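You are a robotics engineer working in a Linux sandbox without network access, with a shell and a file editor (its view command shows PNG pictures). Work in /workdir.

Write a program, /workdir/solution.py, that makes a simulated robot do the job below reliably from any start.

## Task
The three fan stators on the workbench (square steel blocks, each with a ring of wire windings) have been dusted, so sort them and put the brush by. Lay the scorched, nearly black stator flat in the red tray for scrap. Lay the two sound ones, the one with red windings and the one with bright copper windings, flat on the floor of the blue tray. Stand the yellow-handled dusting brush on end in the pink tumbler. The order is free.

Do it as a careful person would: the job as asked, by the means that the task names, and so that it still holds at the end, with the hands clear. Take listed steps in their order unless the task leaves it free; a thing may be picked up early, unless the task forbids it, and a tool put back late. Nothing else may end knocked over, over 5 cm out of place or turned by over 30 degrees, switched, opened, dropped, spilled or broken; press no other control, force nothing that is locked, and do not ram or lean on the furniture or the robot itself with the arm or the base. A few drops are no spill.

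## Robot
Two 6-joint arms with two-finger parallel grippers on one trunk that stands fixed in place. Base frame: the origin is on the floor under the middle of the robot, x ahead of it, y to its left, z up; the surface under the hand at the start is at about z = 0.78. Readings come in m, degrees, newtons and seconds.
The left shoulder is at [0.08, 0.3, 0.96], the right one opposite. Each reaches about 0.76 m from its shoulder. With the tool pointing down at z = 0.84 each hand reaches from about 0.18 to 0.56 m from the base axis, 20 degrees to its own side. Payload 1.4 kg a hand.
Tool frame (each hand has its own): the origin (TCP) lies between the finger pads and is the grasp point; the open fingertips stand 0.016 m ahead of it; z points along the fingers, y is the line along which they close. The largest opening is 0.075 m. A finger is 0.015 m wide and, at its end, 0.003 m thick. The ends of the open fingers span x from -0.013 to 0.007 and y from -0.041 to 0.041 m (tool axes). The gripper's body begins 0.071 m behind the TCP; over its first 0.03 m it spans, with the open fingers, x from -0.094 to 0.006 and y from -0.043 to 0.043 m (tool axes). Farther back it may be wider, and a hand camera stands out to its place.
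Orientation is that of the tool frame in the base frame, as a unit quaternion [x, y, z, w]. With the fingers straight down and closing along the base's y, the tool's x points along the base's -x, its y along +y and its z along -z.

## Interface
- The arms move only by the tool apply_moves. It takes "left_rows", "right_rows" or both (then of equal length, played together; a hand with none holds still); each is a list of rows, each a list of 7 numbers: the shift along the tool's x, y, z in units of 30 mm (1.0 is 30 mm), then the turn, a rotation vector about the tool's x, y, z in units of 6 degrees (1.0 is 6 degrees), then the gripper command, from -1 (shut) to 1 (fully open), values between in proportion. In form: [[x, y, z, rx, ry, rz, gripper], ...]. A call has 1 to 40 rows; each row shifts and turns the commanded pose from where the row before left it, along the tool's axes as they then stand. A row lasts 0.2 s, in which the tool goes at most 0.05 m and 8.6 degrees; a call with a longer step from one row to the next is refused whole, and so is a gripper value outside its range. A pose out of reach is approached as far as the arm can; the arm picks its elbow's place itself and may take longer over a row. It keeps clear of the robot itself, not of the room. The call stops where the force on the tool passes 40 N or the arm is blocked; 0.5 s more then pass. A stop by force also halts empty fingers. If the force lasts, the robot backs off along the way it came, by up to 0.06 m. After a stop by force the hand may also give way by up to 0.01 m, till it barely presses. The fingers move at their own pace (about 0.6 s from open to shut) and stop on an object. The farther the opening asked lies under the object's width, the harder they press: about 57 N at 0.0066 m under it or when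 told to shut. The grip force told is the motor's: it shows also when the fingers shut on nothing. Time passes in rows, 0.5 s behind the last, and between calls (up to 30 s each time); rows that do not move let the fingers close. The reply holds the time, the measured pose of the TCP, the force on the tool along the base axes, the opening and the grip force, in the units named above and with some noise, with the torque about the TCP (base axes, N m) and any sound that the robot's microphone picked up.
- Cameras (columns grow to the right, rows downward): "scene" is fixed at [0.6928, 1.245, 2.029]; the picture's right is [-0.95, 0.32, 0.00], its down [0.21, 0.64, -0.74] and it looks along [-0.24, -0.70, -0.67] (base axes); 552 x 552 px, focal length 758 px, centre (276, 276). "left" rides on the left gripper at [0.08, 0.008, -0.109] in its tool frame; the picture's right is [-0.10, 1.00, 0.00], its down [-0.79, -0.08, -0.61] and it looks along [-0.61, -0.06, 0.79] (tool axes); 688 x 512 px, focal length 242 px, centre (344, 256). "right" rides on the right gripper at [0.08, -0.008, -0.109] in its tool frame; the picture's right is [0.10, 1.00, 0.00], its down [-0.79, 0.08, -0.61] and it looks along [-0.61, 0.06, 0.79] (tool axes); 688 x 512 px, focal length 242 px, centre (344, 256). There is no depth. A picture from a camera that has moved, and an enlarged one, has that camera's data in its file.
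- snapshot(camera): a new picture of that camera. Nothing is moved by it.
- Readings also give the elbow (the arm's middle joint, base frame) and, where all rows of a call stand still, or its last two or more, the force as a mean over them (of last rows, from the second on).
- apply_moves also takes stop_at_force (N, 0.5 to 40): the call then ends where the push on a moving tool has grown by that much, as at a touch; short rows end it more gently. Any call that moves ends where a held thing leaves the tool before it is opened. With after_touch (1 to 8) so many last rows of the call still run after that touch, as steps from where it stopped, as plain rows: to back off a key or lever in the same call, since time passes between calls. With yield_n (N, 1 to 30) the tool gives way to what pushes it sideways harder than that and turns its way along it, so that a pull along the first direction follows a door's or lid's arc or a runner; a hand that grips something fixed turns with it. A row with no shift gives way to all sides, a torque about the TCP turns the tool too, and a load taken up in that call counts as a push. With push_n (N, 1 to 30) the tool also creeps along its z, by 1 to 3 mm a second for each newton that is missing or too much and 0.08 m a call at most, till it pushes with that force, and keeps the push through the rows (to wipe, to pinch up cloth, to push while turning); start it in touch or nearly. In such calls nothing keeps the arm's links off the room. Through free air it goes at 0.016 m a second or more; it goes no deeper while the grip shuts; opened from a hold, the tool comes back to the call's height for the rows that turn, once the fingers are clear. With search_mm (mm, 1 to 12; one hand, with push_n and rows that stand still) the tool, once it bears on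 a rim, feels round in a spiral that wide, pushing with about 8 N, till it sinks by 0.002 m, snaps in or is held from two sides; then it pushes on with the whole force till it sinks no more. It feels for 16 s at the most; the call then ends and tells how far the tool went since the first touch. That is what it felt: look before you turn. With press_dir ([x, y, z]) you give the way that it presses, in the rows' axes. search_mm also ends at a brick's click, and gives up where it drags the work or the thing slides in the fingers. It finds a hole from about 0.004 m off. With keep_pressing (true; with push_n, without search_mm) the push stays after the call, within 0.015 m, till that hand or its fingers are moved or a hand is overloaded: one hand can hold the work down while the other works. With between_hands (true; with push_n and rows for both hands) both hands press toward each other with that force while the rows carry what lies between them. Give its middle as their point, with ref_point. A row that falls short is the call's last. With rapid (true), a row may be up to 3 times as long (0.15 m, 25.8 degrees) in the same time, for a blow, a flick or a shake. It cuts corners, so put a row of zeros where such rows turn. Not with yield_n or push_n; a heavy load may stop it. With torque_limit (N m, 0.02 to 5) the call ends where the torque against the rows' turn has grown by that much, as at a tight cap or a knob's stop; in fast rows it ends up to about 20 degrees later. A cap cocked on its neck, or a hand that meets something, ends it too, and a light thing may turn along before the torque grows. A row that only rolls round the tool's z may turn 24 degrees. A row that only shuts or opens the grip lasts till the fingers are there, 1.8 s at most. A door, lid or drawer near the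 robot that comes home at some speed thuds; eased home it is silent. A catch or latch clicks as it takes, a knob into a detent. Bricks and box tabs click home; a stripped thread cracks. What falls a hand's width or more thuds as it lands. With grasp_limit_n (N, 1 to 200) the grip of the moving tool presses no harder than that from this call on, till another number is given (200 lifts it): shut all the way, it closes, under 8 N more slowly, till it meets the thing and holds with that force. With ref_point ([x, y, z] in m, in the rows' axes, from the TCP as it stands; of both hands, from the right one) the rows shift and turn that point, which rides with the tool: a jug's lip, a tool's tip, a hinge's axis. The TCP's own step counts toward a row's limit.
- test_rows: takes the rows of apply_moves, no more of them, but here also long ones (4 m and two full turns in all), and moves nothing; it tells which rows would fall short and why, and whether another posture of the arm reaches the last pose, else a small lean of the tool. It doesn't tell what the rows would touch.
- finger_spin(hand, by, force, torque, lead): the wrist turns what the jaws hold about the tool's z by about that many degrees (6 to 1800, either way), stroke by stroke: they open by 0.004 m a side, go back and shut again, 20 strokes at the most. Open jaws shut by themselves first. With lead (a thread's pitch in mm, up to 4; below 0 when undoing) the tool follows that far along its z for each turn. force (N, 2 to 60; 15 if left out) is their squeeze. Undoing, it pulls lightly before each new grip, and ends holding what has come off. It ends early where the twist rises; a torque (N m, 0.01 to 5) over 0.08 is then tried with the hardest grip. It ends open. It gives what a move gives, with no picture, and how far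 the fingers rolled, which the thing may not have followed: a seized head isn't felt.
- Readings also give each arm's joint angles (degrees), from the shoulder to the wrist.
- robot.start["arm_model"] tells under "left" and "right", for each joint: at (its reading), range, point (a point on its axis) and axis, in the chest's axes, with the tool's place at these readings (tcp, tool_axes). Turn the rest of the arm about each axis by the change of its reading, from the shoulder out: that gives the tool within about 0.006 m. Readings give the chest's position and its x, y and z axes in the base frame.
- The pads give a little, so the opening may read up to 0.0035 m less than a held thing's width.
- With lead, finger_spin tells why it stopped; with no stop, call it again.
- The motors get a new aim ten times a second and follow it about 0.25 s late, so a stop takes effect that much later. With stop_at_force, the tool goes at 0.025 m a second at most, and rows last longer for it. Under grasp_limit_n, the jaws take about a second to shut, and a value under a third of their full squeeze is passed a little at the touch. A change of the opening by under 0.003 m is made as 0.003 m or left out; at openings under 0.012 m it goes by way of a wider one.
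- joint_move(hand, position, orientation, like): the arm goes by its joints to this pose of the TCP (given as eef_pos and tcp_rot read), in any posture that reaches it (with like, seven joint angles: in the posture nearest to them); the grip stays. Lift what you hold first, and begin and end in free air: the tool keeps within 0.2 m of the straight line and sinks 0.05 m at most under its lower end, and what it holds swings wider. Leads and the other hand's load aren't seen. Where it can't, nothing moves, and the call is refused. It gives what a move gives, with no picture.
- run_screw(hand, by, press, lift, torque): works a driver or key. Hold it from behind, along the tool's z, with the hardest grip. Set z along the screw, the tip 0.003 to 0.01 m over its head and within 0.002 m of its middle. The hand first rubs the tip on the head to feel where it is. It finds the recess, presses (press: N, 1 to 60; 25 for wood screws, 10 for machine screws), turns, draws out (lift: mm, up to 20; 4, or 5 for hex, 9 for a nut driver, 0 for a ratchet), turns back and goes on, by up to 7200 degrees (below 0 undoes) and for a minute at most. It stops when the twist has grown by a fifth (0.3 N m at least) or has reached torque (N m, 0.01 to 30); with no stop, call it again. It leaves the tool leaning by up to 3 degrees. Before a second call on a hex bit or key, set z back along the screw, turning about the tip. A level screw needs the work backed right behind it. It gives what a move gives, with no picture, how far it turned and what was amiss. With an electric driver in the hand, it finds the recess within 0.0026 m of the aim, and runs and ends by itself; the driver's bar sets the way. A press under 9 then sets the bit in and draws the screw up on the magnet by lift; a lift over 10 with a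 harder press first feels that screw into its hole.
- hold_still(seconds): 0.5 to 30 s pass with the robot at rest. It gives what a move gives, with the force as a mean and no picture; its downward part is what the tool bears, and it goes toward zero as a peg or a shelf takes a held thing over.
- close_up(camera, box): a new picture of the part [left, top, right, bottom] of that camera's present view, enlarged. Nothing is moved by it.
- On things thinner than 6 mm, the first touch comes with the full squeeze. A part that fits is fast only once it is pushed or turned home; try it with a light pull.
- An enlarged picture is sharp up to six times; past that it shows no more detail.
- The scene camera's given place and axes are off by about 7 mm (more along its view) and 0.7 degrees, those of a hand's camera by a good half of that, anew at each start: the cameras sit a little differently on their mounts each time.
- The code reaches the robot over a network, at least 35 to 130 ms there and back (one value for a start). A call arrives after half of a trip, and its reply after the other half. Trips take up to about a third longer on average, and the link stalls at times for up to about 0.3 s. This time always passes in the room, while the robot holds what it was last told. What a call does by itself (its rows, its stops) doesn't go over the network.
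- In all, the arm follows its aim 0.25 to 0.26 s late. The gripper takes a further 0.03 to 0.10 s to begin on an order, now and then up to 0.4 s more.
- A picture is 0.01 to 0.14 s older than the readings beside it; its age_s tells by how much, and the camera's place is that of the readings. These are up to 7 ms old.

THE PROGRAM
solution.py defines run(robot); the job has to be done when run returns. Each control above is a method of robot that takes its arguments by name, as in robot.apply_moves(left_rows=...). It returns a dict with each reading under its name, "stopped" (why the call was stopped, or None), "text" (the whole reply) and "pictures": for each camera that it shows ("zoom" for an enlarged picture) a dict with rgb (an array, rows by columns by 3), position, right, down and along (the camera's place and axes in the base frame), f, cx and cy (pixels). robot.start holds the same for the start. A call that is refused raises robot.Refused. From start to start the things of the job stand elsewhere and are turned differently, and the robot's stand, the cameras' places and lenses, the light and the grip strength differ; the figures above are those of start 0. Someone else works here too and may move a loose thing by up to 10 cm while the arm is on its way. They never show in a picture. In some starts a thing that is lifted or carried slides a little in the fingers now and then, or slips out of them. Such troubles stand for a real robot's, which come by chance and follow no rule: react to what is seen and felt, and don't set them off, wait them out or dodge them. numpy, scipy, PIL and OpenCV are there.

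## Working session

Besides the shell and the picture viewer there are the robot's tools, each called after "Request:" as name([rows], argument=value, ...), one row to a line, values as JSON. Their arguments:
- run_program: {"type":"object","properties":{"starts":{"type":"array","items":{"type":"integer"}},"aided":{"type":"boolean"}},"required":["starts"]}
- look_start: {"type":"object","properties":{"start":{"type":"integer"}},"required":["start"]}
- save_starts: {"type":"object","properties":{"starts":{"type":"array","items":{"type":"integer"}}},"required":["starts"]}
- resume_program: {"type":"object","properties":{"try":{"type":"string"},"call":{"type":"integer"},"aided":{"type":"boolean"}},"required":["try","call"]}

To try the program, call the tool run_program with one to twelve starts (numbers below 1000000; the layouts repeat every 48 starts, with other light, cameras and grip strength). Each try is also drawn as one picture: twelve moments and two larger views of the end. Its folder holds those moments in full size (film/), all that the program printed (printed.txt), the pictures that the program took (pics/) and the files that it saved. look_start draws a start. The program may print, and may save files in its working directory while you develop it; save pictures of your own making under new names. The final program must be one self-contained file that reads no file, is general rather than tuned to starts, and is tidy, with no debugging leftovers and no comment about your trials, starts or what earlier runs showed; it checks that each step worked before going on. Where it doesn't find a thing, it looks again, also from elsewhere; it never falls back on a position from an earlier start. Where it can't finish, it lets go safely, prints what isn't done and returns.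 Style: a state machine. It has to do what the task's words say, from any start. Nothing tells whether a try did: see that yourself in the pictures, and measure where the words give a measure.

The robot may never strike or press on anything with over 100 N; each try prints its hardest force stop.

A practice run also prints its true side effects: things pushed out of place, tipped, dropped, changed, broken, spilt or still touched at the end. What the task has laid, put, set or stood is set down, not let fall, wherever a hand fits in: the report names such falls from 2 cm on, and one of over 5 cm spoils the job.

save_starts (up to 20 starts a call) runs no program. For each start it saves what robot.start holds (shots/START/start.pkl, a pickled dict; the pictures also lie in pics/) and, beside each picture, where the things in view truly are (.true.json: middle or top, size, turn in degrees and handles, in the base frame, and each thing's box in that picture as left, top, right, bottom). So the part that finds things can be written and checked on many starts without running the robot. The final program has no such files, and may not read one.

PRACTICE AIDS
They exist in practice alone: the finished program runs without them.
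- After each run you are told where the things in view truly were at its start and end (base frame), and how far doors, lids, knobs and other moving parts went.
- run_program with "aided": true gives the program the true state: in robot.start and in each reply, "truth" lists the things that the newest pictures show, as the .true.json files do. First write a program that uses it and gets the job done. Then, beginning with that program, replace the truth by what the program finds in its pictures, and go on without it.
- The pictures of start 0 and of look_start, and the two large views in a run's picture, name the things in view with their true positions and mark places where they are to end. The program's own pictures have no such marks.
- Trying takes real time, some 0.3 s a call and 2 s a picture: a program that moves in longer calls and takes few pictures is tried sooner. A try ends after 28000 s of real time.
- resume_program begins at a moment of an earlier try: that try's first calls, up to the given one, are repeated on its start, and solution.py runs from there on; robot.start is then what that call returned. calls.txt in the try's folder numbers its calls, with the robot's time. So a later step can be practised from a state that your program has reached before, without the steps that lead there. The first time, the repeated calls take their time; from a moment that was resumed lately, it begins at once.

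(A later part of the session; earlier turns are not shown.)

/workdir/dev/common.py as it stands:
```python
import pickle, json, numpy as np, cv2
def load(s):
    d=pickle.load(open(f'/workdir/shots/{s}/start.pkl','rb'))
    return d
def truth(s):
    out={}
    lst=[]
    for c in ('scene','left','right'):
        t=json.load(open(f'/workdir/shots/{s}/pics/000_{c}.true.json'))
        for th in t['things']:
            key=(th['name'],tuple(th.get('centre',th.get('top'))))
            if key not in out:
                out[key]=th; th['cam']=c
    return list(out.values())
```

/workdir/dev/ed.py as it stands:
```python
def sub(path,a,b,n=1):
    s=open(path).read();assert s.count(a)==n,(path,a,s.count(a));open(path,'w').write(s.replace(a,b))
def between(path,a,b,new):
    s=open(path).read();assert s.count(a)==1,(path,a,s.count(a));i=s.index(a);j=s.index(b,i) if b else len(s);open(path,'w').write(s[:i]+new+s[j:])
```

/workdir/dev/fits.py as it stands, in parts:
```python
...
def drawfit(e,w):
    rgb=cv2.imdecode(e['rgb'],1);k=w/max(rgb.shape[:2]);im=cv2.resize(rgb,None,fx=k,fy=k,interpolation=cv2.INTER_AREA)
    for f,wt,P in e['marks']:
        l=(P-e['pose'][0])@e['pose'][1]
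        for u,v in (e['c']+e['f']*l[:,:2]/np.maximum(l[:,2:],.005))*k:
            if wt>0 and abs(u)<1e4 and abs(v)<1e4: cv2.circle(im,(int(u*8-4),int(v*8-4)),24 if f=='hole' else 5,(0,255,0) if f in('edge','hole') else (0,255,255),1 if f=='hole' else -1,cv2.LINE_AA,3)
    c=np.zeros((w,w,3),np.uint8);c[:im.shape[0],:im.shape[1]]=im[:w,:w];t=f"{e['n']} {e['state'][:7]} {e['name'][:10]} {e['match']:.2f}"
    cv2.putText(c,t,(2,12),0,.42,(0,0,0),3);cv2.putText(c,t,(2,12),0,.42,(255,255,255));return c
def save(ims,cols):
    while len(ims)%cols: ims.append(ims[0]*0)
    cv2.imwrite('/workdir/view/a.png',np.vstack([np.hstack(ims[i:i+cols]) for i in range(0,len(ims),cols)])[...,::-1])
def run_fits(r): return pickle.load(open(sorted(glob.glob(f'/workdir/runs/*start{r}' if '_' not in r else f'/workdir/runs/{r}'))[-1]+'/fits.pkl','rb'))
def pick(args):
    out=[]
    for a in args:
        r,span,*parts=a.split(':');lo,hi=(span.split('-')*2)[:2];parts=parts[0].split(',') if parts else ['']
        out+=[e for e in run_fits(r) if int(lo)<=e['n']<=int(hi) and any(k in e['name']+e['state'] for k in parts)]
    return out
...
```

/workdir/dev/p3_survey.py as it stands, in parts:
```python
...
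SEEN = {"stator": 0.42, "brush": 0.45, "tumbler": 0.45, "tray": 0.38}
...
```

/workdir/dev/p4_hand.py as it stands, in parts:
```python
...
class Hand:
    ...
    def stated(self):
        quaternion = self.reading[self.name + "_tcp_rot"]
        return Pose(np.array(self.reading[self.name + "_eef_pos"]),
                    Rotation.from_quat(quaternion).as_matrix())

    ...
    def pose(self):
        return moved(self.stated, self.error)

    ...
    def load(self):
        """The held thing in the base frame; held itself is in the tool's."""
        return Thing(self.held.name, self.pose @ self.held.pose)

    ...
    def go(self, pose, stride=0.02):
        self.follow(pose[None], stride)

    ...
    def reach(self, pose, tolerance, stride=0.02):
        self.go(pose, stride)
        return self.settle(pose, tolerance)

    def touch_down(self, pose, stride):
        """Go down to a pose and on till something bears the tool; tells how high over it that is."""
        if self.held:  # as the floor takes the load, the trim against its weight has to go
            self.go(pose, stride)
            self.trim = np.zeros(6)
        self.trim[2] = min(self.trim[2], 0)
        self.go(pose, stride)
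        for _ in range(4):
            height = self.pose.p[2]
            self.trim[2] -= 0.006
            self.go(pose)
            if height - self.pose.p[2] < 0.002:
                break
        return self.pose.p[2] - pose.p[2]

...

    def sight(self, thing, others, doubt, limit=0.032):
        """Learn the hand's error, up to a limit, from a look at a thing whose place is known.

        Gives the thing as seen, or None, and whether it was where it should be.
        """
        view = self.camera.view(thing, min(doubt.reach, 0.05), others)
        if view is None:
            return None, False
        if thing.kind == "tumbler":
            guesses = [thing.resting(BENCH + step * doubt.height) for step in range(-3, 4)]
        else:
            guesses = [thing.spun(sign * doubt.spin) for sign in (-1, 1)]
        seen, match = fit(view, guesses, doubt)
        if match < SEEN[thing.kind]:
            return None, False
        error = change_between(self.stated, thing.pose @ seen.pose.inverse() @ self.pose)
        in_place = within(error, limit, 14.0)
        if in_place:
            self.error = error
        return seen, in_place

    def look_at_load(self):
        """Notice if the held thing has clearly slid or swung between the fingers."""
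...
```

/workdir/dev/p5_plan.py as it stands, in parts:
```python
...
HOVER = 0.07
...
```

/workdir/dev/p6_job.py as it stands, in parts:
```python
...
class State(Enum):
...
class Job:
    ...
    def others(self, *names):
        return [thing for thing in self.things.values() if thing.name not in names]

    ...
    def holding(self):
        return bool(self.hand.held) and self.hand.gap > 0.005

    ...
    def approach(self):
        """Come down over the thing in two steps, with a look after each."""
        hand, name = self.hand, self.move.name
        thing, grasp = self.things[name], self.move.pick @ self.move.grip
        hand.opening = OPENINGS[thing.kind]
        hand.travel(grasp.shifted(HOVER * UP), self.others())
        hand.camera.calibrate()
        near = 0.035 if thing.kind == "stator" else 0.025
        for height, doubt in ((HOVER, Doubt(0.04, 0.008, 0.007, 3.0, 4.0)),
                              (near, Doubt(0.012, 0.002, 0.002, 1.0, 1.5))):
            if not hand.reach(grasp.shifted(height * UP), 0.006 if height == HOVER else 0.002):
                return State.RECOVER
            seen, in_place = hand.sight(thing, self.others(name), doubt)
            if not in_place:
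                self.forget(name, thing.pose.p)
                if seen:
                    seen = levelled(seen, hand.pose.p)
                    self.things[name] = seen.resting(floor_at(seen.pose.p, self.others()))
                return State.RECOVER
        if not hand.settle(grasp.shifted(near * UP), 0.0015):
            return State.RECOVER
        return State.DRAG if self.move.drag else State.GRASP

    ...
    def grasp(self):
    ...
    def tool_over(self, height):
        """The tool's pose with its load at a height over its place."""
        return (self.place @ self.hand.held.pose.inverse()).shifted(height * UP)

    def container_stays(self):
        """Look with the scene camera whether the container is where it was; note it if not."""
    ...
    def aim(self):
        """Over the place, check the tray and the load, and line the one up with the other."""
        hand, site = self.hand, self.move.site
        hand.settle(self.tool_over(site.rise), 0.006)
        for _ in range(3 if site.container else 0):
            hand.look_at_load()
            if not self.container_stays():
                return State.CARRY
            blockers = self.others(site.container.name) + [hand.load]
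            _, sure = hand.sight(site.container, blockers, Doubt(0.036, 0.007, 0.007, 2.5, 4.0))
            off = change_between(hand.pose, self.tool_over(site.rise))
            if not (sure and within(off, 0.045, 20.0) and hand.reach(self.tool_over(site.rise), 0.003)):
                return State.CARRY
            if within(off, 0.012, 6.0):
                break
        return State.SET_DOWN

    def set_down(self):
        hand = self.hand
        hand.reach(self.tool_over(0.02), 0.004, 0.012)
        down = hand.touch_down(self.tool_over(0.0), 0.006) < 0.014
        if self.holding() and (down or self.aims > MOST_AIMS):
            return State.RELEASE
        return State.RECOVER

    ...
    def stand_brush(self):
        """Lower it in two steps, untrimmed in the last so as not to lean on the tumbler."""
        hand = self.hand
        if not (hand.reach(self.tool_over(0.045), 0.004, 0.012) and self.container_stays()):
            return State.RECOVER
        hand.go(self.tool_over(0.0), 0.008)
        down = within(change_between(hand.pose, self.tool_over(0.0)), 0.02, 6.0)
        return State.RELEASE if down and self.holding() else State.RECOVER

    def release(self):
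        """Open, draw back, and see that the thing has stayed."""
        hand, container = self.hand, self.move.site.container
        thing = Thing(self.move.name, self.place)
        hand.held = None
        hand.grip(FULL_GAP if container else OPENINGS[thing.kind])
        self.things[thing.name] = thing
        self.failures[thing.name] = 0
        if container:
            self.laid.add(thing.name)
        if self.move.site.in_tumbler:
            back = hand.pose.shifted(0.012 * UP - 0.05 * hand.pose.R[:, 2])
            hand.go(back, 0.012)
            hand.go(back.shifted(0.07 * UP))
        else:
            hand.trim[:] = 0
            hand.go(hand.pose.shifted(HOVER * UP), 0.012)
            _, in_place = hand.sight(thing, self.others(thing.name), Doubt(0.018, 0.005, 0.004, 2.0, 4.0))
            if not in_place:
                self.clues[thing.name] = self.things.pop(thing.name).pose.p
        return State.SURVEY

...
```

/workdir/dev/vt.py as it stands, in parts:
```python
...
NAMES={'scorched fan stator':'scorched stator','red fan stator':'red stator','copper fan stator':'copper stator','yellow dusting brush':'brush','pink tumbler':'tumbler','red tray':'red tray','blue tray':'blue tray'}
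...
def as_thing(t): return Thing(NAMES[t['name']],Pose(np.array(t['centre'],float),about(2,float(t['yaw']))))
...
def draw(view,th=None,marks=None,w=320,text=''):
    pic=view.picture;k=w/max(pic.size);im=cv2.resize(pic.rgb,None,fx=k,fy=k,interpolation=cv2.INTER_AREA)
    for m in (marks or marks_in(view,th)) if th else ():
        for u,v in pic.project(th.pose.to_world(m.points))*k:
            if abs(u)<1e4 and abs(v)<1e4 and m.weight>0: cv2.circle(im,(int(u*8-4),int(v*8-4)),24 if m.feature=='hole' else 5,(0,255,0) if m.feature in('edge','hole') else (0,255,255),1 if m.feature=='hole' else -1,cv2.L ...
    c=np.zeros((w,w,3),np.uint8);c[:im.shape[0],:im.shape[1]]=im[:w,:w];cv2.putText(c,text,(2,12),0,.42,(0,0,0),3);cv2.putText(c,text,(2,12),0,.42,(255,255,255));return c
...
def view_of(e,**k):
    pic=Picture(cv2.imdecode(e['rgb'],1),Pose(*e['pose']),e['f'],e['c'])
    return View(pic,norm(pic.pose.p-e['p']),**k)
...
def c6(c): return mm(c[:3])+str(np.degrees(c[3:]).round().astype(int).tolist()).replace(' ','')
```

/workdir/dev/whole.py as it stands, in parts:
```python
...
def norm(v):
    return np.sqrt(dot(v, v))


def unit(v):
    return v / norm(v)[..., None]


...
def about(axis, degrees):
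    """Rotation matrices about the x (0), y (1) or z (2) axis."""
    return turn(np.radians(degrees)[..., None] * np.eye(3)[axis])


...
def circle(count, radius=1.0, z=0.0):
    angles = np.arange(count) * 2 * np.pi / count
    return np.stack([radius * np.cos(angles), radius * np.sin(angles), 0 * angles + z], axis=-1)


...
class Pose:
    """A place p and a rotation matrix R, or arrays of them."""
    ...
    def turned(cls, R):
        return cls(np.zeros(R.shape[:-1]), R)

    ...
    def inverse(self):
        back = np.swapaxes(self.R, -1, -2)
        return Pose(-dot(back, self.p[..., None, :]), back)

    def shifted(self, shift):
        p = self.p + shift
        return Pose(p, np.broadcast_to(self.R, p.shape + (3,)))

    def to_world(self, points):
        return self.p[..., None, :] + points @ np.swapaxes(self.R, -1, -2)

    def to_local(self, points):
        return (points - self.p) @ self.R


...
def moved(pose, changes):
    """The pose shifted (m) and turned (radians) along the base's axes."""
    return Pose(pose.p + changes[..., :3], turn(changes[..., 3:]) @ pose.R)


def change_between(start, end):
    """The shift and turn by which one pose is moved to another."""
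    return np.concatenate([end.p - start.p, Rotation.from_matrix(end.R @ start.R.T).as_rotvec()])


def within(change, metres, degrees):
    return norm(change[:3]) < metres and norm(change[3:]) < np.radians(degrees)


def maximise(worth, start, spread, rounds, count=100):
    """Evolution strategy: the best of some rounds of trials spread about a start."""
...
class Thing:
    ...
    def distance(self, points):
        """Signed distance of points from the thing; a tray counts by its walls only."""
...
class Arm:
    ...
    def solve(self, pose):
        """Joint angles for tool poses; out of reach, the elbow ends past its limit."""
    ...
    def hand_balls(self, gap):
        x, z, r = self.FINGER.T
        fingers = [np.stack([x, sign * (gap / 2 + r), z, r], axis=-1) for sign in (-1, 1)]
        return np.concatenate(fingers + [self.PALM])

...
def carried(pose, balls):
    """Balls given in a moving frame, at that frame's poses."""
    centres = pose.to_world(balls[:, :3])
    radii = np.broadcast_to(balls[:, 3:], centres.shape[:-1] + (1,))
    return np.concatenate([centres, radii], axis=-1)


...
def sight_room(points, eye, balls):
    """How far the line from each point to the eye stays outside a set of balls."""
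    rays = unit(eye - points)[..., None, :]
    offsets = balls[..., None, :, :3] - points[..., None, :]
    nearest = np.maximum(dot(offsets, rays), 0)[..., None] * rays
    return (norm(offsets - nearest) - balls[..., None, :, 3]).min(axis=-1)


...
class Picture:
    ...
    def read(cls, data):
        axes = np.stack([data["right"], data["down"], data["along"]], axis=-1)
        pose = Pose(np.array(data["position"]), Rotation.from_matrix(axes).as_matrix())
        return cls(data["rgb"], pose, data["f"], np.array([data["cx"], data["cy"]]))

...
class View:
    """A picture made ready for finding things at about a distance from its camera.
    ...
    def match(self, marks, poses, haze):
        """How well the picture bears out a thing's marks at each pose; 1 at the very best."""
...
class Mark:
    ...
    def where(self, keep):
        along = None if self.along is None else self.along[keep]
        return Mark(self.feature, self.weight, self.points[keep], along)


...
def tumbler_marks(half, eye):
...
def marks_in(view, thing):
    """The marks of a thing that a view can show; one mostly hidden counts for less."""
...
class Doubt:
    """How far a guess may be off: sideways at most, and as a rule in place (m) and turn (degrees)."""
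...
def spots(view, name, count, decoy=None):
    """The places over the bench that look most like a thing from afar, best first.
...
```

View /workdir/view/a.png

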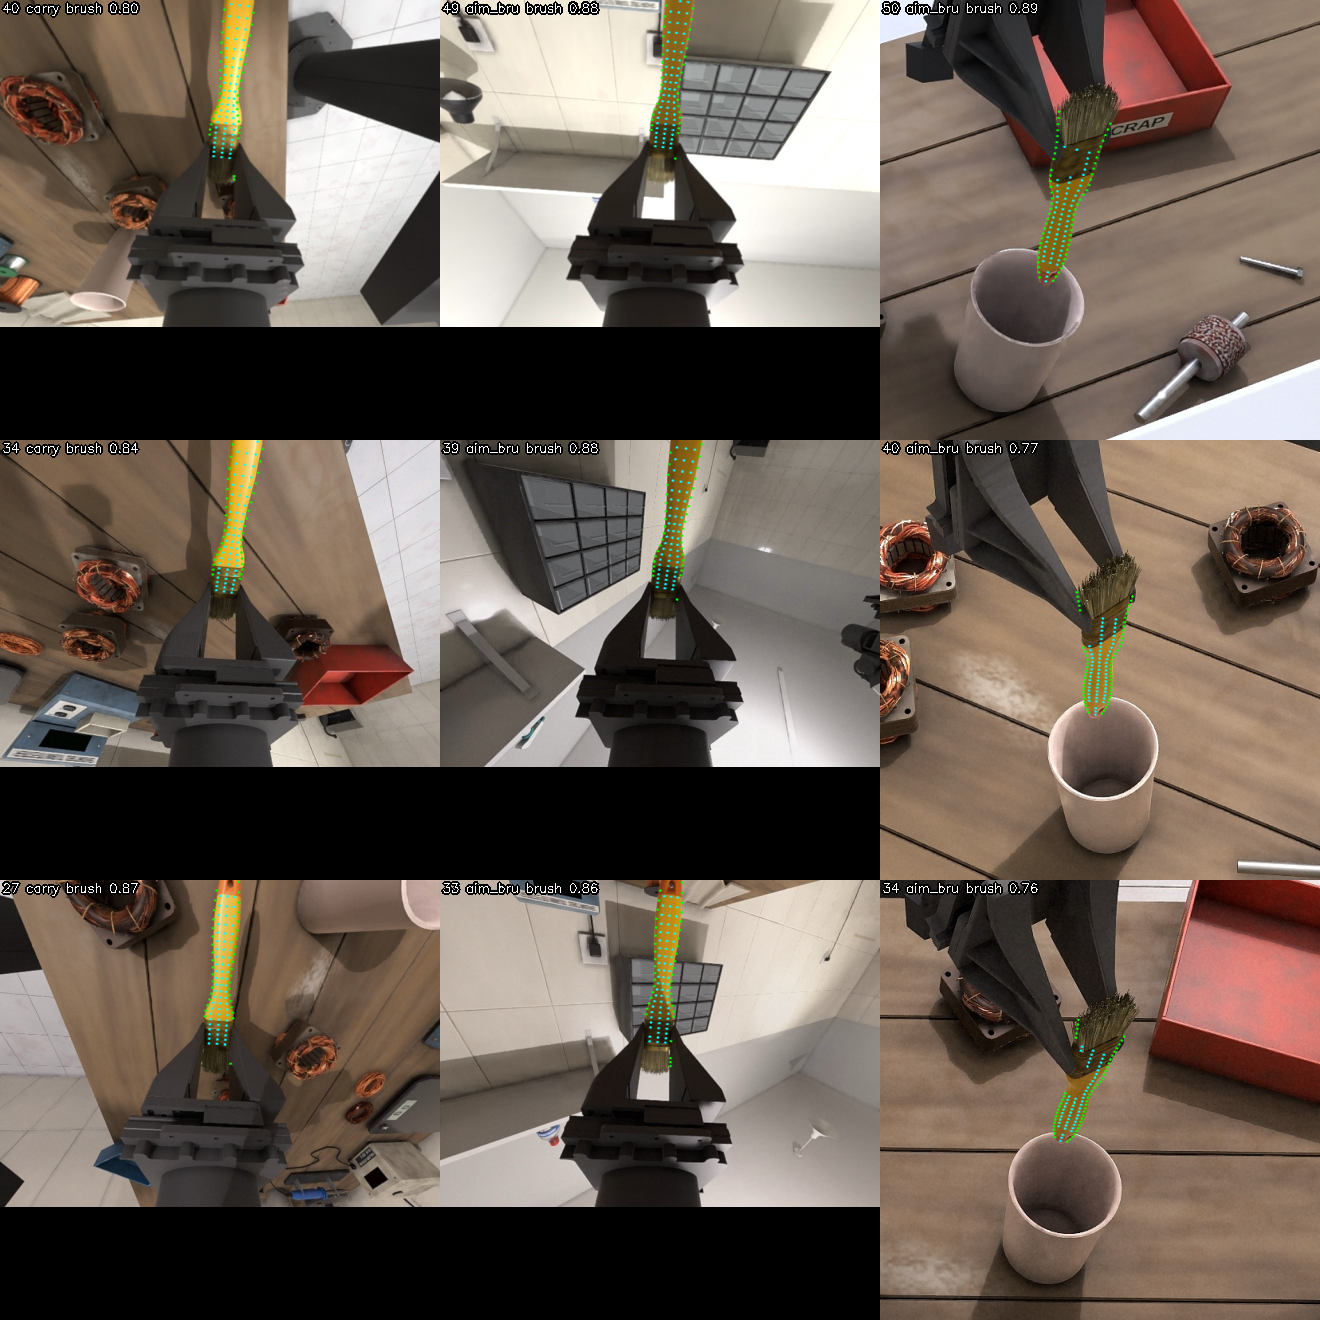

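```bash
cd /workdir/dev; cat > t35.py <<'EOF'
from vt import *
import fits
from multiprocessing import Pool
E=[]
for d in sorted(glob.glob('../runs/01[2-7]*')):
    try: F=pickle.load(open(d+'/fits.pkl','rb'))
    except Exception: continue
    E+=[(d[8:],e) for e in F if e['state'] in('carry','aim','aim_brush') and e['name'] in GOALS and e['pose'][0][2]<1.4 and len(e['guess'])==1]
def one(a):
    d,e=a;v=view_of(e);g=Thing(e['name'],Pose(*e['guess'][0]))
    # keep the marks that the run had
    pts=np.concatenate([P for f,w,P in e['marks']])
    free=Thing(e['name'],Pose(e['p'],e['R']))
    marks=[m.where(np.min(norm(free.pose.to_world(m.points)[:,None]-pts),axis=1)<0.002) for m in marks_in(v,free)]
    marks=[m for m in marks if len(m.points)]
    mf=v.match(marks,free.pose[None],0.5)[0]
    s=np.array([.002]*3+[.025]*3)
    c,mm_=maximise(lambda c:v.match(marks,moved(g.pose,c),0.5)-0.01*norm(c/s)**2,np.zeros(6),s,8)
    ms=v.match(marks,moved(g.pose,c)[None],0.5)[0]
    shift=norm(np.cross(free.pose.p-g.pose.p,unit(g.pose.p-v.eye)))
    return d,e['n'],e['name'][:6],round(e['match'],2),round(mf,2),round(ms,2),round(shift*1e3),round(norm(free.pose.p-g.pose.p)*1e3)
with Pool(8) as p: R=p.map(one,E)
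print(len(R))
for r in R:
    if r[6]>=6 or r[4]-r[5]>0.07: print(*r)
EOF
nproc; OMP_NUM_THREADS=1 python3 t35.py
```

```text
2
153
012_start106 239 red st 0.56 0.51 0.28 16 20
012_start106 287 brush 0.91 0.9 0.68 3 27
012_start106 292 brush 0.91 0.9 0.67 3 26
012_start119 176 brush 0.96 0.95 0.84 6 7
012_start119 207 brush 0.83 0.82 0.8 6 7
013_start106 29 red st 0.7 0.69 0.56 3 5
013_start106 33 red st 0.71 0.72 0.58 3 5
013_start106 94 copper 0.62 0.6 0.52 5 7
013_start106 97 copper 0.62 0.61 0.51 4 7
013_start106 99 copper 0.61 0.6 0.51 5 8
013_start106 102 copper 0.62 0.62 0.48 4 7
013_start106 104 copper 0.62 0.61 0.51 5 8
013_start106 109 copper 0.58 0.58 0.36 5 7
013_start106 152 brush 0.89 0.87 0.65 1 23
013_start106 157 brush 0.9 0.89 0.67 3 29
013_start133 95 brush 0.94 0.95 0.33 47 50
015_start100 194 copper 0.64 0.61 0.31 7 10
015_start101 130 brush 0.82 0.82 0.78 7 7
015_start101 132 brush 0.87 0.86 0.81 7 11
015_start101 165 brush 0.86 0.86 0.82 7 12
015_start101 187 brush 0.87 0.86 0.8 7 13
015_start101 222 brush 0.85 0.85 0.81 6 6
015_start101 224 brush 0.88 0.87 0.82 7 7
015_start101 230 brush 0.88 0.87 0.84 6 8
017_start100 43 brush 0.79 0.79 0.76 6 9
017_start100 49 brush 0.88 0.88 0.8 9 17
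017_start101 34 brush 0.84 0.84 0.75 9 9
017_start102 30 brush 0.88 0.86 0.83 6 7
```

```bash
cd /workdir/dev; sed -n '/move brush/,/RELEASE/p' ../runs/013_start106/trace.txt | grep -v settle | cut -c1-110 | head -40; python3 fits.py 013_start106:145-157:brush 015_start100:194-194:copper; python3 - <<'EOF'
from fits import *
F=pick(['013_start106:145-157:brush']);F=[F[i] for i in (0,2,-3,-1)]+pick(['015_start100:194-194:copper'])[:1]+pick(['013_start133:95-95:brush'])[:1]
save([drawfit(e,440) for e in F],3)
EOF
```

```text
130 119.9   move brush right cost 0.6 lean -15 grip [40,0,12]  to tumbler
130 119.9 APPROACH
133 126.9   fit brush 0.86 d [-8,-5,-3]
133 126.9   sight brush True err [4,1,3][0,0,-8]
135 128.5   fit brush 0.84 d [0,-1,-1]
135 128.5   sight brush True err [4,1,3][0,0,-8]
139 131.9 GRASP
141 134.8   touch 0 trim -6
142 135.8   gap 0.025
148 141.8 CARRY
149 141.8   fit brush 0.72 d [1,-2,-17]
149 141.8   fit brush 0.82 d [-26,23,14]
149 141.8   load True [0,0,0][0,0,0] gap 0.025
150 147.9 AIM
152 149.1   fit brush 0.89 d [14,18,2]
152 149.1   fit brush 0.94 d [-9,-10,-33]
152 149.1   load True [0,0,0][0,0,0] gap 0.025
153 149.1   fit tumbler 0.76 d [1,0,0]
154 149.1   fit brush 0.95 d [0,15,-5]
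154 149.1   sight_brush True err [-1,30,0][0,0,0] vs truth [-3,12,-4]
157 151.9   fit brush 0.90 d [18,23,-1]
157 151.9   fit brush 0.95 d [-7,-8,-34]
157 151.9   load True [0,0,0][0,0,0] gap 0.025
158 151.9   fit tumbler 0.80 d [0,0,0]
159 151.9   fit brush 0.95 d [0,15,-5]
159 151.9   sight_brush True err [0,29,0][0,0,0] vs truth [-4,12,-5]
161 154.2 SET_DOWN
163 156.4   fit tumbler 0.74 d [0,0,0]
165 158.9   fit tumbler 0.75 d [0,0,0]
165 158.9 RELEASE z [3] true [8,-12,8]
9
```

View /workdir/view/a.png

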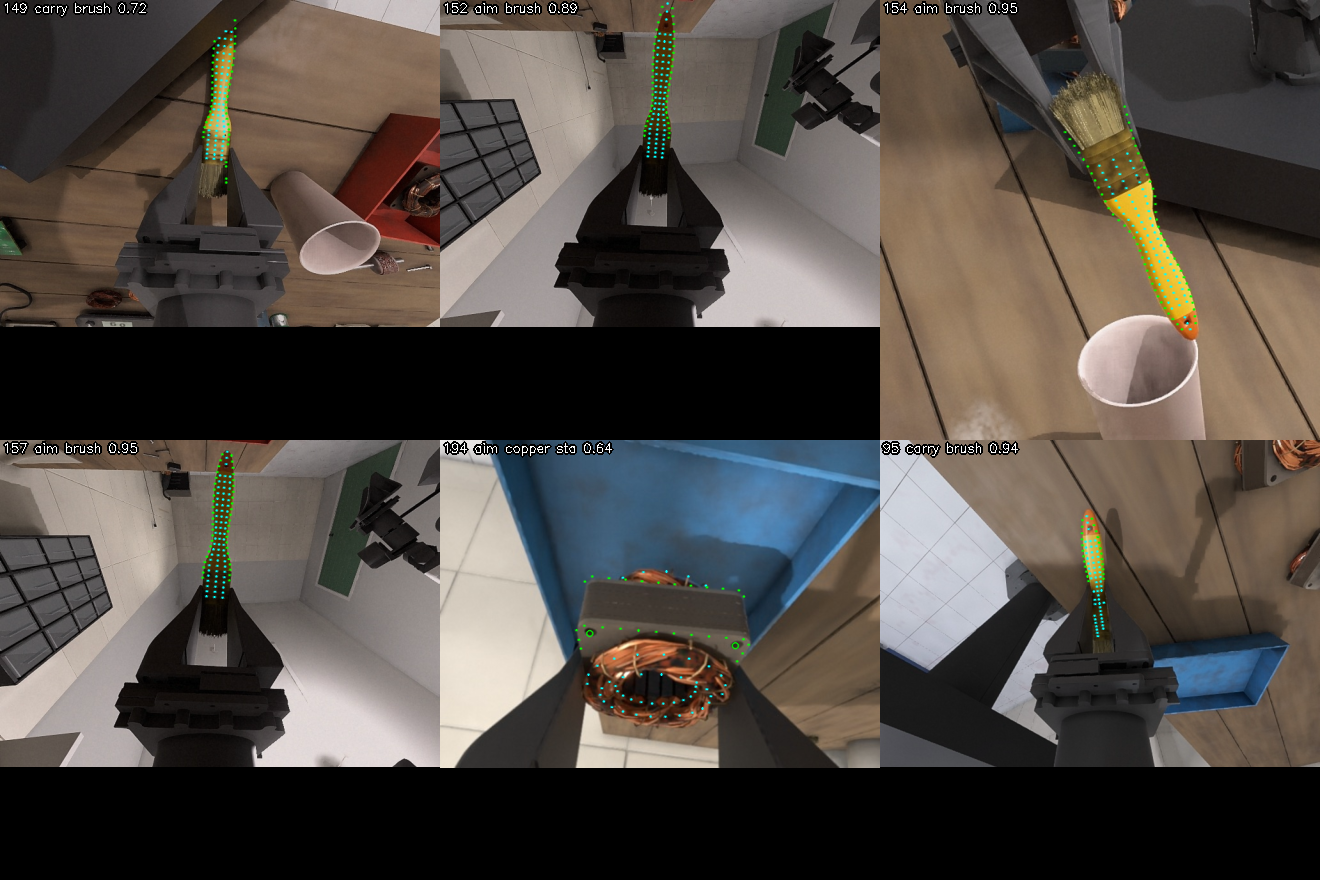

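```bash
cd /workdir/dev; cat > e2.py <<'EOF'
from ed import *
H='p4_hand.py';J='p6_job.py'
between(H,'    def look_at_load(','','''    def look_at_load(self):
        """Notice if the held thing has clearly slid or swung between the fingers."""
        view = self.camera.view(self.load, 0.025)
        if view:
            self.held = seat_in_hand(view, self.pose, self.held)


def seat_in_hand(view, tool, held):
    """A held thing in the tool's frame as a view shows it; unchanged unless that is clearly better."""
    pad = Pose(np.array([0.0, 0.0, 0.011 * (held.kind == "brush")]), np.eye(3))
    axes = tool.R[:, [2, 0, 1]]

    def fitted(swings, doubt):
        turns = [pad @ Pose.turned(about(1, swing)) @ pad.inverse() for swing in swings]
        thing, match = fit(view, [Thing(held.name, tool @ swing @ held.pose) for swing in turns], doubt, axes)
        thing = Thing(held.name, tool.inverse() @ thing.pose)
        return thing, match if thing.distance(pad.p) < 0.004 else 0.0

    _, unmoved = fitted([0.0], Doubt(0.0, 0.0005, 0.0005, 0.5, 0.5))
    swings = np.arange(-60, 61, 10.0)
    options = [(held, max(unmoved + 0.12, SEEN[held.kind]))]
    for turns, reach, spin, oddness in (([0.0], 0.05, 1.5, 0.0), (swings, 0.0, 4.0, 0.0), (swings, 0.03, 4.0, 0.1)):
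        thing, match = fitted(turns, Doubt(reach, 0.004 if reach else 0.001, 0.001, 1.5, spin))
        options.append((thing, match - oddness))
    return max(options, key=lambda option: option[1])[0]
''')
EOF
python3 e2.py; cat > t36.py <<'EOF'
from vt import *
from common import load
from multiprocessing import Pool
st=load(0);seat={}
for h in('left','right'):
    tool=Pose(np.array(st[h+'_eef_pos']),Rotation.from_quat(st[h+'_tcp_rot']).as_matrix());seat[h]=tool.inverse()@Picture.read(st['pictures'][h]).pose
E=[]
for d in sorted(glob.glob(sys.argv[1])):
    try: F=pickle.load(open(d+'/fits.pkl','rb'))
    except Exception: continue
    seen=set()
    for e in F:
        if e['state'] in('carry','aim','aim_brush') and e['name'] in GOALS and e['pose'][0][2]<1.4 and len(e['guess'])==1 and e['n'] not in seen: E.append((d[8:],e));seen.add(e['n'])
def one(a):
    d,e=a;g=Pose(*e['guess'][0]);cam=Pose(*e['pose'])
    tool=min((cam@s.inverse() for s in seat.values()),key=lambda t:abs(t.to_local(g.p)[1]))
    held=Thing(e['name'],tool.inverse()@g);gap=.025 if e['name']=='brush' else .061
    v=view_of(e,solids=[trunk_distance],balls=carried(tool,Arm(1).hand_balls(gap)[:-3]))
    t=time.time();new=seat_in_hand(v,tool,held)
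    return (d,e['n'],e['name'][:6],c6(change_between(held.pose,new.pose)),round(time.time()-t,1)) if new is not held else None
with Pool(2) as p: R=p.map(one,E)
print(len(R))
for r in R:
    if r: print(*r)
EOF
OMP_NUM_THREADS=1 timeout 560 python3 t36.py '../runs/01[2-7]*'
```

```text
153
012_start106 239 red st [2,0,15][1,-19,0] 0.3
012_start106 284 brush [-5,0,12][0,-24,1] 0.3
012_start106 287 brush [-5,-1,12][0,-19,0] 0.3
012_start106 292 brush [-5,-1,13][0,-19,-1] 0.3
012_start133 127 brush [2,-1,-3][0,0,0] 0.3
012_start133 129 brush [-2,-1,6][0,-7,-1] 0.3
012_start140 75 red st [1,-2,-1][-2,8,2] 0.3
012_start140 78 red st [1,0,-1][-1,8,2] 0.2
013_start106 29 red st [0,1,5][1,-7,-1] 0.3
013_start106 33 red st [0,0,5][1,-7,0] 0.3
013_start106 94 copper [1,0,6][0,-6,-1] 0.3
013_start106 97 copper [1,0,7][2,-5,0] 0.3
013_start106 99 copper [0,0,8][1,-5,0] 0.3
013_start106 102 copper [0,0,7][2,-6,0] 0.3
013_start106 104 copper [1,1,6][1,-6,-1] 0.3
013_start106 109 copper [1,0,6][1,-7,0] 0.3
013_start106 149 brush [-5,-1,11][-1,-20,2] 0.3
013_start106 152 brush [-5,0,13][0,-18,-1] 0.3
013_start106 157 brush [-5,-1,13][0,-18,-1] 0.3
013_start133 131 brush [4,-2,-3][0,0,-1] 0.3
013_start133 294 red st [-3,-1,-4][1,1,1] 0.3
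013_start133 297 red st [-3,0,-2][1,4,1] 0.3
015_start100 194 copper [2,0,10][0,-2,0] 0.3
015_start101 306 red st [3,-1,-6][0,-1,0] 0.3
017_start123 33 brush [-5,-1,6][0,0,-1] 0.3
```

```bash
cd /workdir/dev; sed -n '/move brush/,/RELEASE/p' ../runs/013_start133/trace.txt | sed -n 2,22p | cut -c1-110; cat > t37.py <<'EOF'
import sys;sys.argv=['x','none']
exec(open('t36.py').read().split('with Pool')[0])
import p4_hand,fits
e=[e for e in fits.run_fits('013_start133') if e['n']==95][0]
f0=p4_hand.fit;ims=[]
def f(view,g,d,a):
    r=f0(view,g,d,a);print(round(r[1],2),c6(change_between(g[len(g)//2].pose,r[0].pose)));ims.append(draw(view,r[0],w=380));return r
p4_hand.fit=f
print(one(('x',e)));print(mm(e['p']-e['guess'][0][0]),mm(np.array(e['truth']['centre'])-e['guess'][0][0]),e['truth']['yaw']);save(ims,4)
EOF
python3 t37.py
```

```text
 50  51.0 APPROACH
 53  60.9   fit brush 0.96 d [6,2,-2]
 53  60.9   sight brush True err [-12,-3,-1][0,-4,1]
 57  64.2   fit brush 0.96 d [-1,1,-1]
 57  64.2   sight brush True err [-11,-3,0][0,-4,0]
 57  64.2 GRASP
 59  67.2   touch -1 trim -12
 60  68.3   gap 0.025
 62  71.1 CARRY
 63  71.1   fit brush 0.89 d [-3,0,1]
 63  71.1   fit brush 0.89 d [6,1,-38]
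 63  71.1   load True [0,0,0][0,0,0] gap 0.025
 64  74.3 AIM
 64  74.3 SET_DOWN
 68  79.6   touch 1 trim -13
 68  79.6 RELEASE z [1] true [-3,-10,4]
 81  88.8   move brush left cost 0.4 lean -10 grip [39,0,12]  to tumbler
 81  88.8 APPROACH
 84 100.6   fit brush 0.94 d [-1,5,-5]
 84 100.6   sight brush True err [1,-6,5][1,0,0]
 87 103.1   fit brush 0.45 d [4,-23,0]
0.41 [-1,0,0][0,0,0]
0.92 [-25,-38,-9][0,0,0]
0.8 [-13,-21,-25][-50,27,-2]
0.91 [-25,-39,-13][-3,0,1]
None
[-25,-42,-7] [-22,-62,-6] -119.0
```

View /workdir/view/a.png

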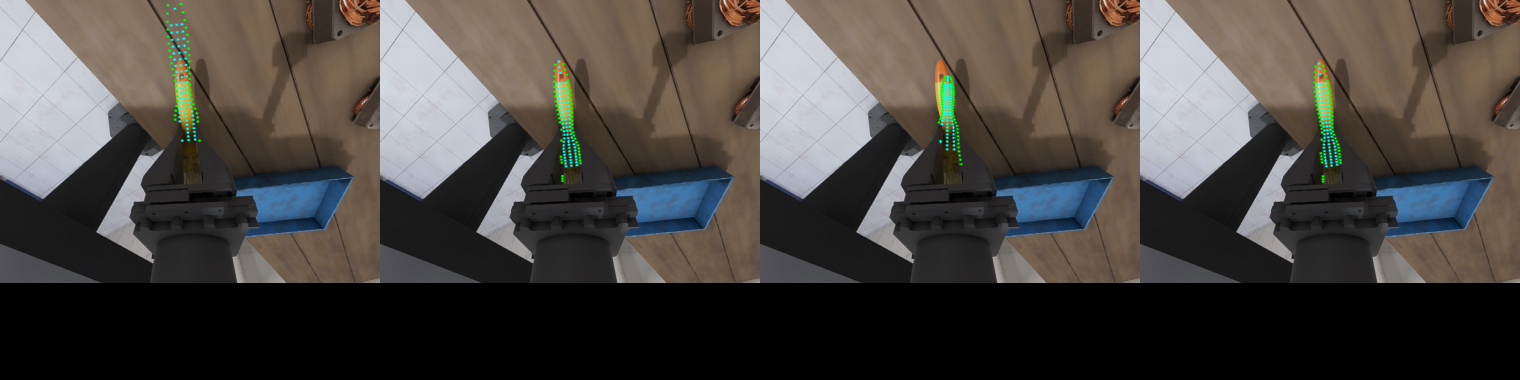

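```bash
cd /workdir/dev; cat > e3.py <<'EOF'
from ed import *
H='p4_hand.py';J='p6_job.py'
sub(H,'thing.distance(pad.p) < 0.004','thing.distance(pad.p) < 0.008')
between(H,'        if self.held:  # as the floor','            height = self.pose.p[2]','''        self.go(pose, stride)
        for _ in range(5):
''')
sub(H,'''"""Learn the hand's error, up to a limit, from a look at a thing whose place is known.''','''"""Put the hand's error right, up to a limit, by a look at a thing whose place is known.''')
sub(H,'in_place = within(error, limit, 14.0)','in_place = within(error - self.error, limit, 14.0)')
sub(H,'def sight(self, thing, others, doubt, limit=0.032):','def sight(self, thing, others, doubt, limit):')
sub(J,'''        for height, doubt in ((HOVER, Doubt(0.04, 0.008, 0.007, 3.0, 4.0)),
                              (near, Doubt(0.012, 0.002, 0.002, 1.0, 1.5))):
            if not hand.reach(grasp.shifted(height * UP), 0.006 if height == HOVER else 0.002):
                return State.RECOVER
            seen, in_place = hand.sight(thing, self.others(name), doubt)
''','''        for height, tolerance, doubt, limit in ((HOVER, 0.006, Doubt(0.04, 0.008, 0.007, 3.0, 4.0), 0.035),
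                                                (near, 0.002, Doubt(0.012, 0.002, 0.002, 1.0, 1.5), 0.014)):
            if not hand.reach(grasp.shifted(height * UP), tolerance):
                return State.RECOVER
            seen, in_place = hand.sight(thing, self.others(name), doubt, limit)
''')
sub(J,'Doubt(0.036, 0.007, 0.007, 2.5, 4.0))','Doubt(0.036, 0.007, 0.007, 2.5, 4.0), 0.045)')
sub(J,'Doubt(0.018, 0.005, 0.004, 2.0, 4.0))','Doubt(0.018, 0.005, 0.004, 2.0, 4.0), 0.025)')
sub(J,'''        hand.reach(self.tool_over(0.02), 0.004, 0.012)
''','''        hand.reach(self.tool_over(0.02), 0.004, 0.012)
        hand.go(self.tool_over(0.0), 0.006)
        hand.trim = np.minimum(hand.trim, 0) * np.eye(6)[2]  # the floor takes over the weight
''')
between(J,'''        """Lower it in two steps, untrimmed''','    def release(','''        """Lower it half way, see that the tumbler stands, and go on till its floor is felt."""
        hand = self.hand
        if not (hand.reach(self.tool_over(0.045), 0.004, 0.012) and self.container_stays()):
            return State.RECOVER
        down = hand.touch_down(self.tool_over(0.008), 0.008) < 0.025
        return State.RELEASE if down and self.holding() else State.RECOVER

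''')
EOF
python3 e3.py; ls ../shots | wc -l; ls ../shots | sort -n | tail -3
```

```text
48
45
46
47
```

Request:
save_starts(starts=[100,200,201,202,203,204,205,206,207,208,209,210,211,212,213,214,215,216,217,218])

```text
shots/100: start.pkl, pics/000_scene.true.json, pics/000_right.true.json, pics/000_left.true.json
shots/200: start.pkl, pics/000_scene.true.json, pics/000_right.true.json, pics/000_left.true.json
shots/201: start.pkl, pics/000_scene.true.json, pics/000_right.true.json, pics/000_left.true.json
shots/202: start.pkl, pics/000_scene.true.json, pics/000_right.true.json, pics/000_left.true.json
shots/203: start.pkl, pics/000_scene.true.json, pics/000_right.true.json, pics/000_left.true.json
shots/204: start.pkl, pics/000_scene.true.json, pics/000_right.true.json, pics/000_left.true.json
shots/205: start.pkl, pics/000_scene.true.json, pics/000_right.true.json, pics/000_left.true.json
shots/206: start.pkl, pics/000_scene.true.json, pics/000_right.true.json, pics/000_left.true.json
shots/207: start.pkl, pics/000_scene.true.json, pics/000_right.true.json, pics/000_left.true.json
shots/208: start.pkl, pics/000_scene.true.json, pics/000_right.true.json, pics/000_left.true.json
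shots/209: start.pkl, pics/000_scene.true.json, pics/000_right.true.json, pics/000_left.true.json
shots/210: start.pkl, pics/000_scene.true.json, pics/000_right.true.json, pics/000_left.true.json
shots/211: start.pkl, pics/000_scene.true.json, pics/000_right.true.json, pics/000_left.true.json
shots/212: start.pkl, pics/000_scene.true.json, pics/000_right.true.json, pics/000_left.true.json
shots/213: start.pkl, pics/000_scene.true.json, pics/000_right.true.json, pics/000_left.true.json
shots/214: start.pkl, pics/000_scene.true.json, pics/000_right.true.json, pics/000_left.true.json
shots/215: start.pkl, pics/000_scene.true.json, pics/000_right.true.json, pics/000_left.true.json
shots/216: start.pkl, pics/000_scene.true.json, pics/000_right.true.json, pics/000_left.true.json
shots/217: start.pkl, pics/000_scene.true.json, pics/000_right.true.json, pics/000_left.true.json
shots/218: start.pkl, pics/000_scene.true.json, pics/000_right.true.json, pics/000_left.true.json
```

Request:
save_starts(starts=[219,220,221,222,223,224,225,226,227,228,229,230,231,232,233,234,235,236,237,238])

```text
shots/219: start.pkl, pics/000_scene.true.json, pics/000_right.true.json, pics/000_left.true.json
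shots/220: start.pkl, pics/000_scene.true.json, pics/000_right.true.json, pics/000_left.true.json
shots/221: start.pkl, pics/000_scene.true.json, pics/000_right.true.json, pics/000_left.true.json
shots/222: start.pkl, pics/000_scene.true.json, pics/000_right.true.json, pics/000_left.true.json
shots/223: start.pkl, pics/000_scene.true.json, pics/000_right.true.json, pics/000_left.true.json
shots/224: start.pkl, pics/000_scene.true.json, pics/000_right.true.json, pics/000_left.true.json
shots/225: start.pkl, pics/000_scene.true.json, pics/000_right.true.json, pics/000_left.true.json
shots/226: start.pkl, pics/000_scene.true.json, pics/000_right.true.json, pics/000_left.true.json
shots/227: start.pkl, pics/000_scene.true.json, pics/000_right.true.json, pics/000_left.true.json
shots/228: start.pkl, pics/000_scene.true.json, pics/000_right.true.json, pics/000_left.true.json
shots/229: start.pkl, pics/000_scene.true.json, pics/000_right.true.json, pics/000_left.true.json
shots/230: start.pkl, pics/000_scene.true.json, pics/000_right.true.json, pics/000_left.true.json
shots/231: start.pkl, pics/000_scene.true.json, pics/000_right.true.json, pics/000_left.true.json
shots/232: start.pkl, pics/000_scene.true.json, pics/000_right.true.json, pics/000_left.true.json
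shots/233: start.pkl, pics/000_scene.true.json, pics/000_right.true.json, pics/000_left.true.json
shots/234: start.pkl, pics/000_scene.true.json, pics/000_right.true.json, pics/000_left.true.json
shots/235: start.pkl, pics/000_scene.true.json, pics/000_right.true.json, pics/000_left.true.json
shots/236: start.pkl, pics/000_scene.true.json, pics/000_right.true.json, pics/000_left.true.json
shots/237: start.pkl, pics/000_scene.true.json, pics/000_right.true.json, pics/000_left.true.json
shots/238: start.pkl, pics/000_scene.true.json, pics/000_right.true.json, pics/000_left.true.json
```

Request:
save_starts(starts=[239,240,241,242,243,244,245,246,247,248,249,250,251,252,253,254,255,256,257,258])

```text
shots/239: start.pkl, pics/000_scene.true.json, pics/000_right.true.json, pics/000_left.true.json
shots/240: start.pkl, pics/000_scene.true.json, pics/000_right.true.json, pics/000_left.true.json
shots/241: start.pkl, pics/000_scene.true.json, pics/000_right.true.json, pics/000_left.true.json
shots/242: start.pkl, pics/000_scene.true.json, pics/000_right.true.json, pics/000_left.true.json
shots/243: start.pkl, pics/000_scene.true.json, pics/000_right.true.json, pics/000_left.true.json
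shots/244: start.pkl, pics/000_scene.true.json, pics/000_right.true.json, pics/000_left.true.json
shots/245: start.pkl, pics/000_scene.true.json, pics/000_right.true.json, pics/000_left.true.json
shots/246: start.pkl, pics/000_scene.true.json, pics/000_right.true.json, pics/000_left.true.json
shots/247: start.pkl, pics/000_scene.true.json, pics/000_right.true.json, pics/000_left.true.json
shots/248: start.pkl, pics/000_scene.true.json, pics/000_right.true.json, pics/000_left.true.json
shots/249: start.pkl, pics/000_scene.true.json, pics/000_right.true.json, pics/000_left.true.json
shots/250: start.pkl, pics/000_scene.true.json, pics/000_right.true.json, pics/000_left.true.json
shots/251: start.pkl, pics/000_scene.true.json, pics/000_right.true.json, pics/000_left.true.json
shots/252: start.pkl, pics/000_scene.true.json, pics/000_right.true.json, pics/000_left.true.json
shots/253: start.pkl, pics/000_scene.true.json, pics/000_right.true.json, pics/000_left.true.json
shots/254: start.pkl, pics/000_scene.true.json, pics/000_right.true.json, pics/000_left.true.json
shots/255: start.pkl, pics/000_scene.true.json, pics/000_right.true.json, pics/000_left.true.json
shots/256: start.pkl, pics/000_scene.true.json, pics/000_right.true.json, pics/000_left.true.json
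shots/257: start.pkl, pics/000_scene.true.json, pics/000_right.true.json, pics/000_left.true.json
shots/258: start.pkl, pics/000_scene.true.json, pics/000_right.true.json, pics/000_left.true.json
```

```bash
cd /workdir/dev; cat > t38.py <<'EOF'
from vt import *
from common import load,truth
import os,collections
def tumbler_spots(view,count):
    x,y=np.meshgrid(np.arange(0.2,0.85,0.005),np.arange(-0.6,0.6,0.005))
    points=np.stack([x,y,0*x+BENCH+0.049],-1).reshape(-1,3)
    marks=tumbler_marks(np.array(SIZES['tumbler'])/2,view.eye-[0.5,0.05,0.83])
    v=view.match(marks,Pose(points,np.eye(3)),1.5)
    found=[]
    while len(found)<count:
        found.append((points[v.argmax()],v.max()));v[norm(points-found[-1][0])<0.05]=-1
    return found
ranks=collections.defaultdict(list);bad=[]
for s in sorted(map(int,os.listdir('../shots'))):
    st=load(s);pic=Picture.read(st['pictures']['scene']);v=View(pic,1.25*(pic.pose.p[2]-BENCH))
    T={NAMES[t['name']]:as_thing(t) for t in truth(s) if t['name'] in NAMES and 'centre' in t}
    balls=np.concatenate([Arm(sd).balls(Arm(sd).solve(Pose(np.array(st[h+'_eef_pos']),Rotation.from_quat(st[h+'_tcp_rot']).as_matrix())),.075) for h,sd in(('left',1),('right',-1))])
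    for n,t in T.items():
        if (sight_room(t.pose.to_world(circle(8)*t.half),v.eye,balls)<0.01).any(): continue
        sp=spots(v,n,12,T.get('red tray') if n in STATORS else None)
        tol={'stator':.04,'brush':.065,'tumbler':.065,'tray':.09}[t.kind]
        r=next((i for i,p in enumerate(sp) if norm((p-t.pose.p)[:2])<tol),99);ranks[n].append(r)
        if r>(7 if n in STATORS else 1): bad.append((s,n,r))
        if n=='tumbler':
            t0=time.time();sp=tumbler_spots(v,5);r=next((i for i,(p,_) in enumerate(sp) if norm((p-t.pose.p)[:2])<.05),99);ranks['shape'].append(r)
            if r or sp[0][1]-sp[1][1]<0.08: bad.append((s,'shape',r,[round(float(m),2) for _,m in sp[:3]]))
for k,r in ranks.items(): print(k,len(r),sorted(collections.Counter(r).items()))
print(bad,time.time()-t0)
EOF
timeout 560 python3 t38.py
```

```text
Traceback (most recent call last):
  File "/workdir/dev/t38.py", line 25, in <module>
    t0=time.time();sp=tumbler_spots(v,5);r=next((i for i,(p,_) in enumerate(sp) if norm((p-t.pose.p)[:2])<.05),99);ranks['shape'].append(r)
                      ~~~~~~~~~~~~~^^^^^
  File "/workdir/dev/t38.py", line 8, in tumbler_spots
    v=view.match(marks,Pose(points,np.eye(3)),1.5)
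  File "/workdir/dev/p2_vision.py", line 137, in match
    values = self.sample(mark.feature, pixels, haze)
  File "/workdir/dev/p2_vision.py", line 115, in sample
    return cv2.remap(self.map(name, haze), spots, None, cv2.INTER_LINEAR)
           ~~~~~~~~~^^^^^^^^^^^^^^^^^^^^^^^^^^^^^^^^^^^^^^^^^^^^^^^^^^^^^
cv2.error: OpenCV(4.12.0) /io/opencv/modules/imgproc/src/imgwarp.cpp:1703: error: (-215:Assertion failed) !_map1.empty() in function 'remap'
```

```bash
cd /workdir/dev; sed -i 's/    v=view.match(marks,Pose(points,np.eye(3)),1.5)/    v=view.match([m for m in marks if len(m.points)],Pose(points,np.eye(3)),1.5)/' t38.py; timeout 560 python3 t38.py
```

```text
red stator 107 [(0, 40), (1, 39), (2, 22), (3, 5), (99, 1)]
blue tray 30 [(0, 30)]
scorched stator 77 [(0, 13), (1, 16), (2, 31), (3, 12), (5, 1), (6, 1), (99, 3)]
copper stator 106 [(0, 46), (1, 41), (2, 13), (3, 2), (5, 1), (6, 1), (99, 2)]
brush 86 [(0, 86)]
tumbler 101 [(0, 101)]
shape 101 [(0, 101)]
red tray 25 [(0, 25)]
[(17, 'copper stator', 99), (37, 'scorched stator', 99), (47, 'scorched stator', 99), (210, 'scorched stator', 99), (241, 'copper stator', 99), (257, 'red stator', 99)] 0.3653581142425537
```

```bash
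cd /workdir/dev; cat > t39.py <<'EOF'
from vt import *
from common import load,truth
import os,json,collections
exec(open('t38.py').read().split('ranks=')[0].split('import os,collections')[1])
R=collections.Counter();ims=[]
for d in sorted(glob.glob('../runs/01[1-7]*')):
    s=int(d.split('start')[1]);T={NAMES[t['name']]:as_thing(t) for t in truth(s%48) if t['name'] in NAMES and 'centre' in t};t=T['tumbler']
    P=sorted(glob.glob(d+'/pics/*scene.json'))
    line=''
    for p in P[1:][:6]:
        j=json.load(open(p));j['rgb']=cv2.imread(p[:-4]+'png')[...,::-1].copy();pic=Picture.read(j);v=View(pic,1.25*(pic.pose.p[2]-BENCH))
        sp=spots(v,'tumbler',12);r=next((i for i,q in enumerate(sp) if norm((q-t.pose.p)[:2])<.065),99)
        sp=tumbler_spots(v,5);r2=next((i for i,(q,_) in enumerate(sp) if norm((q-t.pose.p)[:2])<.05),99)
        line+=f' {r}/{r2}:{sp[0][1]:.2f},{sp[1][1]:.2f}'
        if s==100 and len(ims)<2: ims+=[pic.rgb,np.uint8(np.dstack([v.maps['pink']]*3)*255)]
    print(d[8:],line)
save(ims,2)
EOF
timeout 560 python3 t39.py
```

```text
011_start97  0/0:0.70,0.26 0/0:0.70,0.22 0/0:0.70,0.23 0/0:0.70,0.27 0/0:0.69,0.26 0/0:0.69,0.23
011_start98  0/0:0.72,0.30 0/0:0.72,0.29 0/0:0.71,0.30 0/0:0.72,0.29 0/0:0.71,0.29 3/0:0.39,0.30
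011_start99  0/0:0.77,0.28 0/0:0.77,0.30 0/0:0.77,0.31 0/0:0.76,0.31 0/0:0.76,0.31 0/0:0.76,0.31
012_start106  0/0:0.72,0.30 0/0:0.72,0.30 0/0:0.71,0.37 0/0:0.71,0.36 0/0:0.71,0.36 0/0:0.71,0.36
012_start119  0/0:0.77,0.23 0/0:0.77,0.23 0/0:0.77,0.22 0/0:0.77,0.30 0/0:0.77,0.32 0/0:0.77,0.31
012_start133  0/0:0.71,0.29 0/0:0.71,0.29 0/0:0.71,0.29 0/0:0.71,0.35 0/0:0.71,0.35 0/0:0.61,0.35
012_start140  0/0:0.66,0.25 0/0:0.66,0.25 0/0:0.65,0.26 0/0:0.64,0.26 0/0:0.65,0.36 5/0:0.38,0.37
013_start106  0/0:0.72,0.30 0/0:0.72,0.30 0/0:0.71,0.36 0/0:0.71,0.36 0/0:0.71,0.37 2/0:0.52,0.34
013_start123  0/0:0.77,0.26 0/0:0.75,0.27 0/0:0.75,0.27 0/0:0.75,0.26 4/0:0.49,0.28 2/0:0.51,0.25
013_start133  0/0:0.71,0.29 0/0:0.71,0.29 0/0:0.71,0.29 0/0:0.71,0.27 0/0:0.71,0.28 0/0:0.59,0.27
013_start140  0/0:0.66,0.25 0/0:0.66,0.25 0/0:0.65,0.26 0/0:0.65,0.37 1/0:0.44,0.37 0/0:0.44,0.37
014_start100  99/0:0.66,0.43 99/0:0.66,0.43 99/0:0.66,0.43 99/0:0.66,0.43 99/0:0.66,0.43 99/0:0.55,0.41
014_start101  0/0:0.73,0.25 0/0:0.74,0.24 0/0:0.73,0.28 0/0:0.73,0.28 0/0:0.74,0.28 0/0:0.74,0.27
015_start100  99/0:0.66,0.43 99/0:0.66,0.43 99/0:0.66,0.43 99/0:0.66,0.43 99/0:0.66,0.43 99/1:0.43,0.39
015_start101  0/0:0.73,0.24 0/0:0.74,0.24 0/0:0.73,0.25 0/0:0.73,0.24 0/0:0.74,0.27 99/99:0.71,0.26
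016_start100 
017_start100  99/0:0.66,0.43 99/0:0.66,0.43 99/0:0.51,0.43
017_start101  0/0:0.73,0.25 0/0:0.74,0.24 2/0:0.46,0.25
017_start102  0/0:0.68,0.20 0/0:0.68,0.22 1/0:0.41,0.21
017_start123  0/0:0.77,0.26 0/0:0.75,0.27 6/0:0.51,0.27
```

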